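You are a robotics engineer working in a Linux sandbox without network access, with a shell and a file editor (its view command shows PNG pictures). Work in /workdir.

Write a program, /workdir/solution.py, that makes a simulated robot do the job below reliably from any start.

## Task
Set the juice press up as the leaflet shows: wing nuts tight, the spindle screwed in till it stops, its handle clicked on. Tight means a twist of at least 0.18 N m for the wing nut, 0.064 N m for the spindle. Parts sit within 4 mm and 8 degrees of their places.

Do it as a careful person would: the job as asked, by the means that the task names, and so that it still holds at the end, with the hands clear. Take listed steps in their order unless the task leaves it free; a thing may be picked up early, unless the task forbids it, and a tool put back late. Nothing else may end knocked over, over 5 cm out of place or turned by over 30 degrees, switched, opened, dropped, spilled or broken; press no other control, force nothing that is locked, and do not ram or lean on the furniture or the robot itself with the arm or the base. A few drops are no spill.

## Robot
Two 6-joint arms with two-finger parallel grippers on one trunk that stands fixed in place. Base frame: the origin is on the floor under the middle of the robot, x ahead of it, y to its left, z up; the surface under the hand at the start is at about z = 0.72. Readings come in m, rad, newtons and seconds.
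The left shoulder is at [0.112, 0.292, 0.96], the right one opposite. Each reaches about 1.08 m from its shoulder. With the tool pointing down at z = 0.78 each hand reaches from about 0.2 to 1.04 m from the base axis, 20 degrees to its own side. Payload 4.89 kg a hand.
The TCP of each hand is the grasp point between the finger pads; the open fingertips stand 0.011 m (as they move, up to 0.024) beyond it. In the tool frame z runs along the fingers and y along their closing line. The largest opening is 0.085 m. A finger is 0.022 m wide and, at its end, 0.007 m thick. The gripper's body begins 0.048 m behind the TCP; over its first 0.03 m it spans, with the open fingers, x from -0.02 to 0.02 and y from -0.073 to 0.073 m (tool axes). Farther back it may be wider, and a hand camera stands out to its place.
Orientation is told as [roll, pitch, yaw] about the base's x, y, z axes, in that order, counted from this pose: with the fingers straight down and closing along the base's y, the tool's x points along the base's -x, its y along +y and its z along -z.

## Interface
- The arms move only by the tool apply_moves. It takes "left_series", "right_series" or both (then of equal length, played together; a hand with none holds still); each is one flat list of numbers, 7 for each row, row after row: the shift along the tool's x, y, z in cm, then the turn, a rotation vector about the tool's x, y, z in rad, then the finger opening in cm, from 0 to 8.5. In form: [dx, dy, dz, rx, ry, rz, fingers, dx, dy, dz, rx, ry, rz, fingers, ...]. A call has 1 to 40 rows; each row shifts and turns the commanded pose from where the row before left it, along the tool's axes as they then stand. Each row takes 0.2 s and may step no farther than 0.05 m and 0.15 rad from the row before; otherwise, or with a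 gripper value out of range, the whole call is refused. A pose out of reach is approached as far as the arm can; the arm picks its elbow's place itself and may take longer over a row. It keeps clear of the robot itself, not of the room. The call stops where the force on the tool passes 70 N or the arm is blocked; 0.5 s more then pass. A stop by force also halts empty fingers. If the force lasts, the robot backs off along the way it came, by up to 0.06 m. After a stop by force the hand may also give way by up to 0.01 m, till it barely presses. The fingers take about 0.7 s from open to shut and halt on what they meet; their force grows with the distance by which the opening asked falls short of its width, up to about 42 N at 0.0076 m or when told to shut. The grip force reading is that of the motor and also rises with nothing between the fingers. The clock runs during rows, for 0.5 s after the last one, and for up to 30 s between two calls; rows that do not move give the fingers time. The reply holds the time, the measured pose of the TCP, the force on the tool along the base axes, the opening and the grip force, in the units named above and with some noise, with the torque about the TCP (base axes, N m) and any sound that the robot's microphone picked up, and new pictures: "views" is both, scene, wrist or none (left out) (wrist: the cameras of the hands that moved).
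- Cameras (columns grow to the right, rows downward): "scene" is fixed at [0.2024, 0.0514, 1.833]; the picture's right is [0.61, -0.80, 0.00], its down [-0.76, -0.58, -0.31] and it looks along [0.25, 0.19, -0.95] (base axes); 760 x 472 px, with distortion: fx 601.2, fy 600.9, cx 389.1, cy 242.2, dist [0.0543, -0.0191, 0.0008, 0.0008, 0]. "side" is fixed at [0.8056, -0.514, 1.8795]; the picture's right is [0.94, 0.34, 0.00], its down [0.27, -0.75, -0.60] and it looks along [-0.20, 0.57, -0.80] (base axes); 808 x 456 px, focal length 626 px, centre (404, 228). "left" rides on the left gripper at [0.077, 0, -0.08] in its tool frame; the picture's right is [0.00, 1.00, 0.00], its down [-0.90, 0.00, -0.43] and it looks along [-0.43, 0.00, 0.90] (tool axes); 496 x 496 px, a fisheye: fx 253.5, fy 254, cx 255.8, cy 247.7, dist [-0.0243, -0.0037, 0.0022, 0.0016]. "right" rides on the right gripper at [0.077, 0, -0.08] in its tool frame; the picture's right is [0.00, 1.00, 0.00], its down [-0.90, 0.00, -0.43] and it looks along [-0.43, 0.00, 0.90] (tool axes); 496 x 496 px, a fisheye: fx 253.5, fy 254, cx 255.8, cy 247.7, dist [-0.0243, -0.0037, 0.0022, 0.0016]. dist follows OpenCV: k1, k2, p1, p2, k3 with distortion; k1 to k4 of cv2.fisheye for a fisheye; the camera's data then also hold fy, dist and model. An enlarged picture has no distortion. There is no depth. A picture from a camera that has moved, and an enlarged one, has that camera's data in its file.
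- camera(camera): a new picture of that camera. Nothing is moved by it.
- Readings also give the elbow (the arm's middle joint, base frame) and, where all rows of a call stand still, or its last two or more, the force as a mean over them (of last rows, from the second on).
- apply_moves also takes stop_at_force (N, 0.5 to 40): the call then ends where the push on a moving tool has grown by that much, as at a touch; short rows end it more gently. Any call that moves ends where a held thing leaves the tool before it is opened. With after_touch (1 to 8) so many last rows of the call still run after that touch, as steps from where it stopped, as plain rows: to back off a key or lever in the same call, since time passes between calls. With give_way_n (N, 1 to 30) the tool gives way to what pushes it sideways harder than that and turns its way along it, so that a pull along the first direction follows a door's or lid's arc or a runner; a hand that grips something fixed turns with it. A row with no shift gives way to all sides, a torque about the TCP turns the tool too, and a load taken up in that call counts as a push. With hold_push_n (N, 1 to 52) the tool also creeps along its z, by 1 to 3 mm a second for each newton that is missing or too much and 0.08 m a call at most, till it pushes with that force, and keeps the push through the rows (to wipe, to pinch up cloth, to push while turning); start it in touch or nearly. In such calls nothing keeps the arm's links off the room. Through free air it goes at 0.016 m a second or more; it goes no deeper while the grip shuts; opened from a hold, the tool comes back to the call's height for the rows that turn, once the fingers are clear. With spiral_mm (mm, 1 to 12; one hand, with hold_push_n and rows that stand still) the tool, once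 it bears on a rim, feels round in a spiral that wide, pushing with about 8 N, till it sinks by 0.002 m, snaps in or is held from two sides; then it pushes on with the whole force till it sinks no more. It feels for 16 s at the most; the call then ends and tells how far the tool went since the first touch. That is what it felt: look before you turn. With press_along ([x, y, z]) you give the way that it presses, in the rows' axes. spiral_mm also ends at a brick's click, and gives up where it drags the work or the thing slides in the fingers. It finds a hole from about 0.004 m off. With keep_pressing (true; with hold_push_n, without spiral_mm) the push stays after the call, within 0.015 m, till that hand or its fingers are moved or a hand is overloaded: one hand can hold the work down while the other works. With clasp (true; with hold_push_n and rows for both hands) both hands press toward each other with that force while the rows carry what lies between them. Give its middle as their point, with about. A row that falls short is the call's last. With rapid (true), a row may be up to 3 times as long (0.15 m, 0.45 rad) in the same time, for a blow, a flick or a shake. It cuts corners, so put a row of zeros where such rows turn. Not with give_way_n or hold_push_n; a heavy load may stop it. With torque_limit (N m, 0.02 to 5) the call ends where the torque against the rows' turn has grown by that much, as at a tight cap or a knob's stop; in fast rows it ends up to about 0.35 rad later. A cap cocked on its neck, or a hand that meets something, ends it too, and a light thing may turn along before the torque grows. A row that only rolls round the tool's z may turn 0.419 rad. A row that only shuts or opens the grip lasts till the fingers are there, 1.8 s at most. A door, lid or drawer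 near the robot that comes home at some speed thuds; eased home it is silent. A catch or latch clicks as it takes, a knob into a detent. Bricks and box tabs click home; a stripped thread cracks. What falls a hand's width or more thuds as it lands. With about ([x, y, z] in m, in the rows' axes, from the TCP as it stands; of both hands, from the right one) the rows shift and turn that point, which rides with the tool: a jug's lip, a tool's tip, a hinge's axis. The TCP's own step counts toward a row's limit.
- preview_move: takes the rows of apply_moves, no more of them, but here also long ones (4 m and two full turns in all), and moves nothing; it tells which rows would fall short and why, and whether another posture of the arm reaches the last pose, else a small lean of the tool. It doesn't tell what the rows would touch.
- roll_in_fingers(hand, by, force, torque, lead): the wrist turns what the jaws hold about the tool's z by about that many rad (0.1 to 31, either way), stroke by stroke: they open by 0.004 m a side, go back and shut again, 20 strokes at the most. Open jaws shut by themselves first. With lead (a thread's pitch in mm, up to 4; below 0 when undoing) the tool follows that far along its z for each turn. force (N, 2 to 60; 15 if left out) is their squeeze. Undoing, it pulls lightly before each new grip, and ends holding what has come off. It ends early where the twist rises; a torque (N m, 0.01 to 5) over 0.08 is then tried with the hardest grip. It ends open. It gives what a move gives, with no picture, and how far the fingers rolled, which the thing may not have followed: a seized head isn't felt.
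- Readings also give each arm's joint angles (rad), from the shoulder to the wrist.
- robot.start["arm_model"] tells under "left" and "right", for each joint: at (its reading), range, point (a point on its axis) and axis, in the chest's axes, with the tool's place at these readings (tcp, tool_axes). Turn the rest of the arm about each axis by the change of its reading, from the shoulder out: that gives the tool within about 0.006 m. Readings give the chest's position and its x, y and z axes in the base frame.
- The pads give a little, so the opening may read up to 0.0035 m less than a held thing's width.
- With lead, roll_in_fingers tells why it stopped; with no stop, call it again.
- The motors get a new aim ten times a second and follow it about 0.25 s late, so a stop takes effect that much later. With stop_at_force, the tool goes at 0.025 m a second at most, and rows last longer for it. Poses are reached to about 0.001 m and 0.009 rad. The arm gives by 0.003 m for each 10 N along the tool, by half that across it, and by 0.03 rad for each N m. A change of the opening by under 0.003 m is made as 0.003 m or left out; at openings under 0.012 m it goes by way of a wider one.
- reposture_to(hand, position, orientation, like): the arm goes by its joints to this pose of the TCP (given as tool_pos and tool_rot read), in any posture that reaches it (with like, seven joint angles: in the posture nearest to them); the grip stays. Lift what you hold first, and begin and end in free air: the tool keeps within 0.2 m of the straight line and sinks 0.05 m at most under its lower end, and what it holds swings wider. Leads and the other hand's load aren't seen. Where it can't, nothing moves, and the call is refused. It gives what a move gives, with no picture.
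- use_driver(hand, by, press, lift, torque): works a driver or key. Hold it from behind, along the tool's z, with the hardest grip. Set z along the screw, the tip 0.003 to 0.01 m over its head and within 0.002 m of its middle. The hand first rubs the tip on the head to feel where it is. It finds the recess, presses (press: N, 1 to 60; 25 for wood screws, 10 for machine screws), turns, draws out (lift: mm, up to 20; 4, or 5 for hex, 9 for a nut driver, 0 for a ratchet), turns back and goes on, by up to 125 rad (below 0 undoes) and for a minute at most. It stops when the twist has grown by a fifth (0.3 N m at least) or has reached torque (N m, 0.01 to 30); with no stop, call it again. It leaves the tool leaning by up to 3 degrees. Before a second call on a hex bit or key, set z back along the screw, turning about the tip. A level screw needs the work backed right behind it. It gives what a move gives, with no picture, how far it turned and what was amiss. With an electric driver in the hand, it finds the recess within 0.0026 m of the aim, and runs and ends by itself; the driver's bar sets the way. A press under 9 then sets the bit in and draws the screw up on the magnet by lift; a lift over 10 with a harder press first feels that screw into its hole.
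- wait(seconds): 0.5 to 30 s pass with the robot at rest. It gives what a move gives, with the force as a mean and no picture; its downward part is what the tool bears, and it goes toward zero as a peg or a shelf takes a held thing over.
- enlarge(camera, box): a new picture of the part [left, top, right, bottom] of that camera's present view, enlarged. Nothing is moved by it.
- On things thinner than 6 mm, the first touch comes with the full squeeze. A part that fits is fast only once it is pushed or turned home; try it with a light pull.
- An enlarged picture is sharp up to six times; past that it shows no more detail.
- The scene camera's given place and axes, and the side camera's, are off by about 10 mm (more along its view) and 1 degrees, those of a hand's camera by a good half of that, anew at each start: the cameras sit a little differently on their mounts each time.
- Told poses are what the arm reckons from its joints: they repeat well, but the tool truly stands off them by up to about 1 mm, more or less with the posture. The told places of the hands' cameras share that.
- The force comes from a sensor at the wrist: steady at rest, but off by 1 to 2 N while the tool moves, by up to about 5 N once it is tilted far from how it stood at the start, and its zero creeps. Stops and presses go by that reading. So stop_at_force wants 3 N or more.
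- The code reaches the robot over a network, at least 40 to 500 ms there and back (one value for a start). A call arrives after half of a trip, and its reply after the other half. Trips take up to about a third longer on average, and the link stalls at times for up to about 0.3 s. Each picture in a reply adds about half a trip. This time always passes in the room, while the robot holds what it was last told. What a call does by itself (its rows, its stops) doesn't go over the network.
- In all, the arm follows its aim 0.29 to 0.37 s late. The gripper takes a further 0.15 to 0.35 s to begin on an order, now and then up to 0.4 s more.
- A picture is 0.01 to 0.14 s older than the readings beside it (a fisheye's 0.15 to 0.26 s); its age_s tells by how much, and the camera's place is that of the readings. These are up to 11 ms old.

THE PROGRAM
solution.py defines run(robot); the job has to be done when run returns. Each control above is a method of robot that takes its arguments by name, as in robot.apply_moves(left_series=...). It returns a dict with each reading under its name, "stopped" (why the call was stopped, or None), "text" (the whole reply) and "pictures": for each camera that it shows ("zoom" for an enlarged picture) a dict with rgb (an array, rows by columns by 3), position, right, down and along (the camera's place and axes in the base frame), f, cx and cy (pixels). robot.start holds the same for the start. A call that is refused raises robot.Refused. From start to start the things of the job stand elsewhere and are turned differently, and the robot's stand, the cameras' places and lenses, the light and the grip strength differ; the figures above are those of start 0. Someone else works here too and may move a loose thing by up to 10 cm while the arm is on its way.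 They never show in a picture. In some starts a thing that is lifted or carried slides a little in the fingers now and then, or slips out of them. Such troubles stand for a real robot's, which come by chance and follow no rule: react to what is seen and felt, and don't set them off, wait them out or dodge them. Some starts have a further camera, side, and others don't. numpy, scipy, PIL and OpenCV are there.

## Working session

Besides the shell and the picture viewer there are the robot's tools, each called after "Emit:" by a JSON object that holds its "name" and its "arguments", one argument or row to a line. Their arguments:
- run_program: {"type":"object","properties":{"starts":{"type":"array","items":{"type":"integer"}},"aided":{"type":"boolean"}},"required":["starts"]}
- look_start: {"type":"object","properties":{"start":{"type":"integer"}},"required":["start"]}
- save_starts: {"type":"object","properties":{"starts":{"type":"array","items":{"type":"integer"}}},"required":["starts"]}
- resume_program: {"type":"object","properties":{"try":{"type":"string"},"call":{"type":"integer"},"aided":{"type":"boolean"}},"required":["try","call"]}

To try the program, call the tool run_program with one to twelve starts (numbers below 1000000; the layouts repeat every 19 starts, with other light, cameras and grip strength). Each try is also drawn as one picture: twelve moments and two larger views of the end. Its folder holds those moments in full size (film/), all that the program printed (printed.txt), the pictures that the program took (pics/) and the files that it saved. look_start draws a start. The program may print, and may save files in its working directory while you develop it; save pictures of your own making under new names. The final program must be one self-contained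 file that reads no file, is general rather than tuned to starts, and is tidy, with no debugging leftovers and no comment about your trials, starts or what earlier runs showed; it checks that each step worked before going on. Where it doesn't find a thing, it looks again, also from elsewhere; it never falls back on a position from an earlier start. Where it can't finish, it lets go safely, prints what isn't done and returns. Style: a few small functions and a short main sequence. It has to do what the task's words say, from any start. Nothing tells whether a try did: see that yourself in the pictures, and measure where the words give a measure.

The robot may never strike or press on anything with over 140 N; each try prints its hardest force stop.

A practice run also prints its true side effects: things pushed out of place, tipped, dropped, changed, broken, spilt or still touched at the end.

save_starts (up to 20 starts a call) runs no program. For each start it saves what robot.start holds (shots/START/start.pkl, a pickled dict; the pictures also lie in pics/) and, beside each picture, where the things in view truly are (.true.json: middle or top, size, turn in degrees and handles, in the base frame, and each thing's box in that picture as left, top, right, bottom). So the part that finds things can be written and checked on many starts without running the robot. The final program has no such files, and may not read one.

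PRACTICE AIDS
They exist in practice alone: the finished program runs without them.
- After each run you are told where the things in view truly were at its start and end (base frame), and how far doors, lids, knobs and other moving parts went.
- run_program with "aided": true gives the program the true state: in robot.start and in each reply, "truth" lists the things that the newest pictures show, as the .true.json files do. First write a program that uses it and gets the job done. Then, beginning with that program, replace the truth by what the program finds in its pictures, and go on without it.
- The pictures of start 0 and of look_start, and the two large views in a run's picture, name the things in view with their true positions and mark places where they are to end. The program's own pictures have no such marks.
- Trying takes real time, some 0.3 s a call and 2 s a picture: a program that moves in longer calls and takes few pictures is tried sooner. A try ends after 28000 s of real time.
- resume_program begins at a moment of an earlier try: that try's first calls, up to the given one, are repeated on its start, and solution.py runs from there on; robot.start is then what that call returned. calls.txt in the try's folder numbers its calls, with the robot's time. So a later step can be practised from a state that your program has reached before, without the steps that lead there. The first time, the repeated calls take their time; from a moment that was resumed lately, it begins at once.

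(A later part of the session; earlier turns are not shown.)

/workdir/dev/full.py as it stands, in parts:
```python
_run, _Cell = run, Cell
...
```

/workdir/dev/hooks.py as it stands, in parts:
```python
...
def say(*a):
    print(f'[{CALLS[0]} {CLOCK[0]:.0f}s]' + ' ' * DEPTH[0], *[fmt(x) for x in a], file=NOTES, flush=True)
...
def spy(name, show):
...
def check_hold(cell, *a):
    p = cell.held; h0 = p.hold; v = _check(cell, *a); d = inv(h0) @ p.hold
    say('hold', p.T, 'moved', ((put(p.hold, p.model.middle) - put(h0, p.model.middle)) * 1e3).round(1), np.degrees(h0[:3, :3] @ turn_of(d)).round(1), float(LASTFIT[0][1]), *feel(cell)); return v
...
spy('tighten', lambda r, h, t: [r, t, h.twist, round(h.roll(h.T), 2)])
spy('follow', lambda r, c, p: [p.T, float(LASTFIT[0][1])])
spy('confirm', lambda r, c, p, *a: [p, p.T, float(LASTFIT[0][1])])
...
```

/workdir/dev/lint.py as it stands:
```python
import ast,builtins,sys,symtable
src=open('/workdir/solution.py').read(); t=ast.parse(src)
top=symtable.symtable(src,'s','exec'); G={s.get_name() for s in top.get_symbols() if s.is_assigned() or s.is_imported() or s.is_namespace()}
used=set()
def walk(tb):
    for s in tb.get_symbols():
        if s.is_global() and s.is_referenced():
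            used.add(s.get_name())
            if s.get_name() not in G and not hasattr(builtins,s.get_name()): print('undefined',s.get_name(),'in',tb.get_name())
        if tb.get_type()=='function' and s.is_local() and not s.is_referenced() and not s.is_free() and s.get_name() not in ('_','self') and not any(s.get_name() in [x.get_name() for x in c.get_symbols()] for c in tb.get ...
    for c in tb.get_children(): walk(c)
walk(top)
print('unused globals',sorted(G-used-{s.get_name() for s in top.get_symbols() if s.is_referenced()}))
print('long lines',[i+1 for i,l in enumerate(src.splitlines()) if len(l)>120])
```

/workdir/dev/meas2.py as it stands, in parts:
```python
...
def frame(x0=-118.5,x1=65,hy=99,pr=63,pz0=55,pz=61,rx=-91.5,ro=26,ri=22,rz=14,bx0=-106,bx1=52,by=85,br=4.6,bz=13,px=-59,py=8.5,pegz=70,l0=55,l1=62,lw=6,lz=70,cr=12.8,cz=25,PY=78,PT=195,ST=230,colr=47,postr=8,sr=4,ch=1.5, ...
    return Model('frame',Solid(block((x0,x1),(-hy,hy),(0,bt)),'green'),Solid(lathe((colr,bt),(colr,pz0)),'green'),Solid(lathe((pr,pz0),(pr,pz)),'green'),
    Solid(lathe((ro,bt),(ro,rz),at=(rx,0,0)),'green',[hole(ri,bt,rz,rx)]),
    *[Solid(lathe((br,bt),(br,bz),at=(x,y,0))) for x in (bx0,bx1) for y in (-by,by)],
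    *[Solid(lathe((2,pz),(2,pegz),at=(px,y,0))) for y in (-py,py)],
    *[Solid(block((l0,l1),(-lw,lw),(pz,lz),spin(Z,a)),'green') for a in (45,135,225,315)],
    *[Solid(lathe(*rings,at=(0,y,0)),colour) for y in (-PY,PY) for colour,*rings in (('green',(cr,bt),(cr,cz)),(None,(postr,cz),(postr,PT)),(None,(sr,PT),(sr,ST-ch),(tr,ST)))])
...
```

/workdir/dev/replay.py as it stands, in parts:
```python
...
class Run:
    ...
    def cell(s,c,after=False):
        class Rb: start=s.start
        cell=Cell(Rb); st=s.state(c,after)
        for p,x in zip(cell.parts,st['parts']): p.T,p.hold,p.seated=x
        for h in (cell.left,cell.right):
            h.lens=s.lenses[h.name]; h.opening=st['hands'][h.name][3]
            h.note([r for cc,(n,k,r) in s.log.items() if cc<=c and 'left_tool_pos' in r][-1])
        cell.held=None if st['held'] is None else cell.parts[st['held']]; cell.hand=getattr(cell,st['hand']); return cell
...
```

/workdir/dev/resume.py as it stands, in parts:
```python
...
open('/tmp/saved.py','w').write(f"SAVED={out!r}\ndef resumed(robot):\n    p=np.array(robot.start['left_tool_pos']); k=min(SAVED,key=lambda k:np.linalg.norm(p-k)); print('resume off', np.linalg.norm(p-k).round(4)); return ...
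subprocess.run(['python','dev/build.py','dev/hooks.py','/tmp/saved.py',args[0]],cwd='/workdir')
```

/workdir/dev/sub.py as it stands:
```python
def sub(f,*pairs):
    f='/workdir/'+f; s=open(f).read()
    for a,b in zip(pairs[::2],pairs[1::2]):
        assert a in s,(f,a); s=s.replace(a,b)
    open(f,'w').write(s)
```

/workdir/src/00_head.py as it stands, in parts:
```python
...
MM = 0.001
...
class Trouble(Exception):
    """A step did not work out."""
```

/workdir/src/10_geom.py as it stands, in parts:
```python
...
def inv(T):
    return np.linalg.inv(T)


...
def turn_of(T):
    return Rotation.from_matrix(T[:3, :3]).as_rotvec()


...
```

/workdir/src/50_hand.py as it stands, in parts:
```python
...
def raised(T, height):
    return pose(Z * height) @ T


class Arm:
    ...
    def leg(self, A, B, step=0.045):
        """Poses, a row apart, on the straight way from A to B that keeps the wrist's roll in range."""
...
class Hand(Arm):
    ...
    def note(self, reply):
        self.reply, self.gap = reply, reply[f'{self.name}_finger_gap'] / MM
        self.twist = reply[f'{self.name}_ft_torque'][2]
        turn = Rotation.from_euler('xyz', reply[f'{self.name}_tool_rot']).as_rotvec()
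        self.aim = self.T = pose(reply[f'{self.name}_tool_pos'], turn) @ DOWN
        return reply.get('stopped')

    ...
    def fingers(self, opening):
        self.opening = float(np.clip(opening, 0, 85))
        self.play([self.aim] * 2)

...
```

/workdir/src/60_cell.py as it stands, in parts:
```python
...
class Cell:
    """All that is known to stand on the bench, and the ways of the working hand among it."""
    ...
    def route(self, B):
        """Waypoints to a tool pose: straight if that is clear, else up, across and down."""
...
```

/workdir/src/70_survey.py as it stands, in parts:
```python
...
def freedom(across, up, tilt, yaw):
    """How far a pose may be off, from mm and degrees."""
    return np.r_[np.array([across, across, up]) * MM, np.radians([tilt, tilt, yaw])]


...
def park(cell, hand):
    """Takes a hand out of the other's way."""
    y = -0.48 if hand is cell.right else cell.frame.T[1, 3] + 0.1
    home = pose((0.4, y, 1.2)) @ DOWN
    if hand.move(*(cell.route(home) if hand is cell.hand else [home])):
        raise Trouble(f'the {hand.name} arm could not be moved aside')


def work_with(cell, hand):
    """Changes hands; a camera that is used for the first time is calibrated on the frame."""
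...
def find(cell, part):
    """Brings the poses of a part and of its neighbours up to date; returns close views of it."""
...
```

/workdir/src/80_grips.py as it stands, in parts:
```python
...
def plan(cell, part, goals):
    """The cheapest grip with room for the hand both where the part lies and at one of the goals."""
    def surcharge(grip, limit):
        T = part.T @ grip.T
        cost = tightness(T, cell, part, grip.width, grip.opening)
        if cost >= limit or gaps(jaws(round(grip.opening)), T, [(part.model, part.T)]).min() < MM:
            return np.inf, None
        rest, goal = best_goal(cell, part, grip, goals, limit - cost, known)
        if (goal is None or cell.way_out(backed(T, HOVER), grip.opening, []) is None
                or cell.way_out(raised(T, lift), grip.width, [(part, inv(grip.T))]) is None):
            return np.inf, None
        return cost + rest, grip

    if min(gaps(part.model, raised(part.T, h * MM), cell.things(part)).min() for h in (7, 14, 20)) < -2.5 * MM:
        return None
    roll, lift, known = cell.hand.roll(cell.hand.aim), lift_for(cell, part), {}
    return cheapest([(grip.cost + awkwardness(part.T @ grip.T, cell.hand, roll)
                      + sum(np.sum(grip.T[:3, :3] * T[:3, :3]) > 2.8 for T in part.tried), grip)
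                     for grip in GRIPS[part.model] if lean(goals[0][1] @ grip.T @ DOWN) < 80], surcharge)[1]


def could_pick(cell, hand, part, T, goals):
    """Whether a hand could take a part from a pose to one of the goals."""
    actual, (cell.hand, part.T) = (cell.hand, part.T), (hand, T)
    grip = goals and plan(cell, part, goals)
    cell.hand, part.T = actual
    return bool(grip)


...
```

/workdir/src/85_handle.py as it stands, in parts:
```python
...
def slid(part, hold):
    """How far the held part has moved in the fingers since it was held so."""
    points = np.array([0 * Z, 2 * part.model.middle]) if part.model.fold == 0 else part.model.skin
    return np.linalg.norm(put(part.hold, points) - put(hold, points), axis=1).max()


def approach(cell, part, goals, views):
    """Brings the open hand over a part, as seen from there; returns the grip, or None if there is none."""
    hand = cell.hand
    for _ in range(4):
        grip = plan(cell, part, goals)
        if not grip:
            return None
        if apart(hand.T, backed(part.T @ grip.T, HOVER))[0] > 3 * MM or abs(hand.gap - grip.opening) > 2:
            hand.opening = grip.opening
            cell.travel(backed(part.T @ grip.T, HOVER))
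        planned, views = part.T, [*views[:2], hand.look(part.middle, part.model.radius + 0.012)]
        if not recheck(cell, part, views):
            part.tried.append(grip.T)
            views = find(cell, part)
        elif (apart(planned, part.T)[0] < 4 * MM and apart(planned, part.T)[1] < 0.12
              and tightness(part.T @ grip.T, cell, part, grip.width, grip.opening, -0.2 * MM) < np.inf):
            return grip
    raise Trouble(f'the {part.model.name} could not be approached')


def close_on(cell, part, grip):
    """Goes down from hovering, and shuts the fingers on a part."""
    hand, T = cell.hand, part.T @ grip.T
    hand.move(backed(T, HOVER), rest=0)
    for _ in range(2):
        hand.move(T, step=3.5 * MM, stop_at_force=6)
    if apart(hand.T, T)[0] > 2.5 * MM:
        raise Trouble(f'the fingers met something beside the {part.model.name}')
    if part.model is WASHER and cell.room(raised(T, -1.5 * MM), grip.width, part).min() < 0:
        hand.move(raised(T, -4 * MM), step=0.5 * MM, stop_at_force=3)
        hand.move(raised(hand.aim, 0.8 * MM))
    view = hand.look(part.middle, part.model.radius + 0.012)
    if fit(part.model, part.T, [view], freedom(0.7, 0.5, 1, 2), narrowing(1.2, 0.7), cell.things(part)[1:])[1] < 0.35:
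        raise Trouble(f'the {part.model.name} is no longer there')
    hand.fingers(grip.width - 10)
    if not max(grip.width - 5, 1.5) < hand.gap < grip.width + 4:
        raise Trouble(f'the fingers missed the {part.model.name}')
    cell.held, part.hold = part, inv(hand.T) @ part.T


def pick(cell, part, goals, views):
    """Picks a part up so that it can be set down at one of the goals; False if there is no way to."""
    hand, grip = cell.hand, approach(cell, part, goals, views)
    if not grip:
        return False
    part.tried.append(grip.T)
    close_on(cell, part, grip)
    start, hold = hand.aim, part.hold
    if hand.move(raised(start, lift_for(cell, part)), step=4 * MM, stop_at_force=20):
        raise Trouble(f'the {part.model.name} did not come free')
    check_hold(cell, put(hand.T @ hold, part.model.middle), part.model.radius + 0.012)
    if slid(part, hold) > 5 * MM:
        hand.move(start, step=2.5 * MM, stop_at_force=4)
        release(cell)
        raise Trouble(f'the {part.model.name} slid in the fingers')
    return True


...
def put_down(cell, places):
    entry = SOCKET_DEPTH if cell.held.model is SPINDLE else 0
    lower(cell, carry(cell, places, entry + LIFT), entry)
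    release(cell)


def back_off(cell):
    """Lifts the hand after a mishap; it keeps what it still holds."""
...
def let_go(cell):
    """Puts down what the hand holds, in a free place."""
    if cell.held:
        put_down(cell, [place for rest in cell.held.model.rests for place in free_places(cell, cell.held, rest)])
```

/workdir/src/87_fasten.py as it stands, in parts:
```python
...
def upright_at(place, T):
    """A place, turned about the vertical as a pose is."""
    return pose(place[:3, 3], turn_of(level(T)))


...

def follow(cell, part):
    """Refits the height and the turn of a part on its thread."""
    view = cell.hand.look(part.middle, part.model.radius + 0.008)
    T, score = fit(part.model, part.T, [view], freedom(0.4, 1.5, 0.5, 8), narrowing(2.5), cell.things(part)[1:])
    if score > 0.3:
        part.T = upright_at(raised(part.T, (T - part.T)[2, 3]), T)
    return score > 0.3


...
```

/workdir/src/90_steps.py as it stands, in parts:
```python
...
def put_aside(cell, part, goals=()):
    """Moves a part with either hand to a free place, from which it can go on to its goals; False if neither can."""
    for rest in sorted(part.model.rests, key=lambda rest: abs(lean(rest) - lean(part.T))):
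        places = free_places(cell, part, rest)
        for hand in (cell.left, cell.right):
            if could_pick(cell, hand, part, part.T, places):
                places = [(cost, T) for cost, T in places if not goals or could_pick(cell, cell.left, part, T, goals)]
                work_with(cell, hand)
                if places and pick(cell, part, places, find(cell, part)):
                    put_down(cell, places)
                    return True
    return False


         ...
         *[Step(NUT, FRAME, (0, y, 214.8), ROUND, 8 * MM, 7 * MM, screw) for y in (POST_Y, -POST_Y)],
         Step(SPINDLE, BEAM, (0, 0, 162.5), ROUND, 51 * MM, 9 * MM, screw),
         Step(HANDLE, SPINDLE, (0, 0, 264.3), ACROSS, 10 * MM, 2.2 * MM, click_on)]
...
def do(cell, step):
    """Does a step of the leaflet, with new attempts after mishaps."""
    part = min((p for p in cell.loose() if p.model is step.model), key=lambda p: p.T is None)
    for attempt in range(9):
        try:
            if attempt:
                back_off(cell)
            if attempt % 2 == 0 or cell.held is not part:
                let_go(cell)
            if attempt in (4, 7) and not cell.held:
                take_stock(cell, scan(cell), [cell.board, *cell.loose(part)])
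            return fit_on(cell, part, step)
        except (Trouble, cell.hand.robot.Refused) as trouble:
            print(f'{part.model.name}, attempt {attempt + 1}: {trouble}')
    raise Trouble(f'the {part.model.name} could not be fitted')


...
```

```bash
cd /workdir && export OMP_NUM_THREADS=1 OPENBLAS_NUM_THREADS=1; cat > /tmp/e.py <<'E'
exec(open('/workdir/dev/sub.py').read())
sub('src/80_grips.py','''    """The cheapest grip with room for the hand both where the part lies and at one of the goals."""''',
'''    """The cheapest grip with room for the hand both where the part lies and at one of the goals; its cost first."""''',
"""< -2.5 * MM:
        return None
""","""< -2.5 * MM:
        return np.inf, None
""","DOWN) < 80], surcharge)[1]","DOWN) < 80], surcharge)",
'''def could_pick(cell, hand, part, T, goals):
    """Whether a hand could take a part from a pose to one of the goals."""
    actual, (cell.hand, part.T) = (cell.hand, part.T), (hand, T)
    grip = goals and plan(cell, part, goals)
    cell.hand, part.T = actual
    return bool(grip)
''','''def effort(cell, hand, part, T, goals):
    """What it would cost a hand to take a part from a pose to one of the goals; inf if it cannot."""
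    actual, (cell.hand, part.T) = (cell.hand, part.T), (hand, T)
    cost = plan(cell, part, goals)[0] if goals else np.inf
    cell.hand, part.T = actual
    return cost
''')
sub('src/85_handle.py',"grip = plan(cell, part, goals)\n","grip = plan(cell, part, goals)[1]\n",
"""    if not max(grip.width - 5, 1.5) < hand.gap < grip.width + 4:
        raise Trouble(f'the fingers missed the {part.model.name}')
    cell.held, part.hold = part, inv(hand.T) @ part.T
""","""    cell.held, part.hold = part, inv(hand.T) @ part.T
    if abs(hand.gap - grip.width) > 2.5:
        hand.fingers(0)
        check_hold(cell, part.middle, part.model.radius + 0.012)
""","if slid(part, hold) > 5 * MM","if slid(part, hold) > 7 * MM")
sub('src/90_steps.py',"""            if could_pick(cell, hand, part, part.T, places):
                places = [(cost, T) for cost, T in places if not goals or could_pick(cell, cell.left, part, T, goals)]
                work_with(cell, hand)
                if places and pick(cell, part, places, find(cell, part)):
                    put_down(cell, places)
                    return True
""","""            if effort(cell, hand, part, part.T, places) == np.inf:
                continue
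            useful = [(cost + (effort(cell, cell.left, part, T, goals) if goals else 0), T) for cost, T in places]
            if effort(cell, hand, part, part.T, useful) < np.inf:
                work_with(cell, hand)
                if pick(cell, part, useful, find(cell, part)):
                    put_down(cell, useful)
                    return True
""","ROUND, 51 * MM, 9 * MM, screw)","ROUND, 48.5 * MM, 11.5 * MM, screw)",
"""    try:
        let_go(cell)
        if cell.frame.T is not None:
            park(cell, cell.hand)
    except Trouble as trouble:
        print(f'The hand is not clear: {trouble}.')
""","""    for attempt in range(3 if cell.frame.T is not None else 0):
        try:
            if attempt or cell.hand.opening < cell.hand.gap - 2:
                back_off(cell)
            let_go(cell)
            return park(cell, cell.hand)
        except (Trouble, cell.hand.robot.Refused) as trouble:
            print(f'The hand is not clear: {trouble}.')
""")
sub('src/87_fasten.py','''def follow(cell, part):
    """Refits the height and the turn of a part on its thread."""''','''def follow(cell, part, place):
    """Refits the height and the turn of a part on its thread."""''',"freedom(0.4, 1.5, 0.5, 8)","freedom(1, 1.5, 0.5, 8)",
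"""        part.T = upright_at(raised(part.T, (T - part.T)[2, 3]), T)
    return score > 0.3
""","""        part.T = upright_at(raised(place, max((T - place)[2, 3], 0)), T)
""","        follow(cell, part)\n","        follow(cell, part, place)\n")
sub('dev/hooks.py',"spy('follow', lambda r, c, p: ","spy('follow', lambda r, c, p, *a: ")
E
python /tmp/e.py; cat > dev/drop.py <<'E'
# ======== deliberate drops (testing only)
import os
_travel = Cell.travel if not callable(getattr(Cell, '__wrapped__', None)) else None
DROPS = {}
def travel(cell, B):
    hand, part = cell.hand, cell.held
    if 'rng' not in DROPS:
        seed = int(abs(hand.robot.start['left_tool_pos'][0]) * 1e4 + abs(hand.robot.start['right_tool_pos'][1]) * 1e7); DROPS['rng'] = rng = np.random.default_rng(seed + SALT)
        DROPS['left'] = [p for p in cell.parts[2:] if rng.random() < CHANCE.get(p.model.name, 0)]; say('will drop', *DROPS['left'])
    if part in DROPS['left']:
        path = [hand.aim]
        for T in cell.route(B): path += hand.leg(path[-1], T)
        if len(path) > 6:
            DROPS['left'].remove(part); k = int(DROPS['rng'].integers(4, min(len(path), 40)))
            steps = [inv(A) @ B for A, B in itertools.pairwise(path[:k + 1])]
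            rows = [float(v) for i, s in enumerate(steps) for v in (*s[:3, 3] * 100, *turn_of(s), (hand.opening if i < k - 3 else hand.gap + 3.5) / 10)]
            hand.note(hand.robot.apply_moves(**{hand.name + '_series': rows + [0, 0, 0, 0, 0, 0, rows[-1]] * (k < 39)}))
            say('DROPPED', part, hand.T @ part.hold, k, len(path), hand.reply.get('heard')); hand.fingers(hand.opening)
            raise Trouble('the arm did not arrive: dropped on purpose')
    return _travel(cell, B)
_Cell.travel = travel
SALT = 0
CHANCE = {'beaker': .35, 'pan': .35, 'drain disc': .4, 'basket': .4, 'pressing plate': .4, 'cross beam': .45, 'washer': .35, 'wing nut': .4, 'spindle': .8, 'handle': 1}
E
sed -i 's/^_travel = .*/_travel = _Cell.travel/' dev/drop.py; python dev/build.py dev/hooks.py dev/full.py dev/drop.py; python dev/lint.py | grep undefined; cat dev/full.py
```

```text
1713 lines
_run, _Cell = run, Cell
def run(robot):
    global Cell
    cell = begin(robot); Cell = lambda r: cell
    try: _run(cell.hand.robot)
    except Exception:
        say(traceback.format_exc()); print('CRASH')
    say('end cpu', time.process_time())
```

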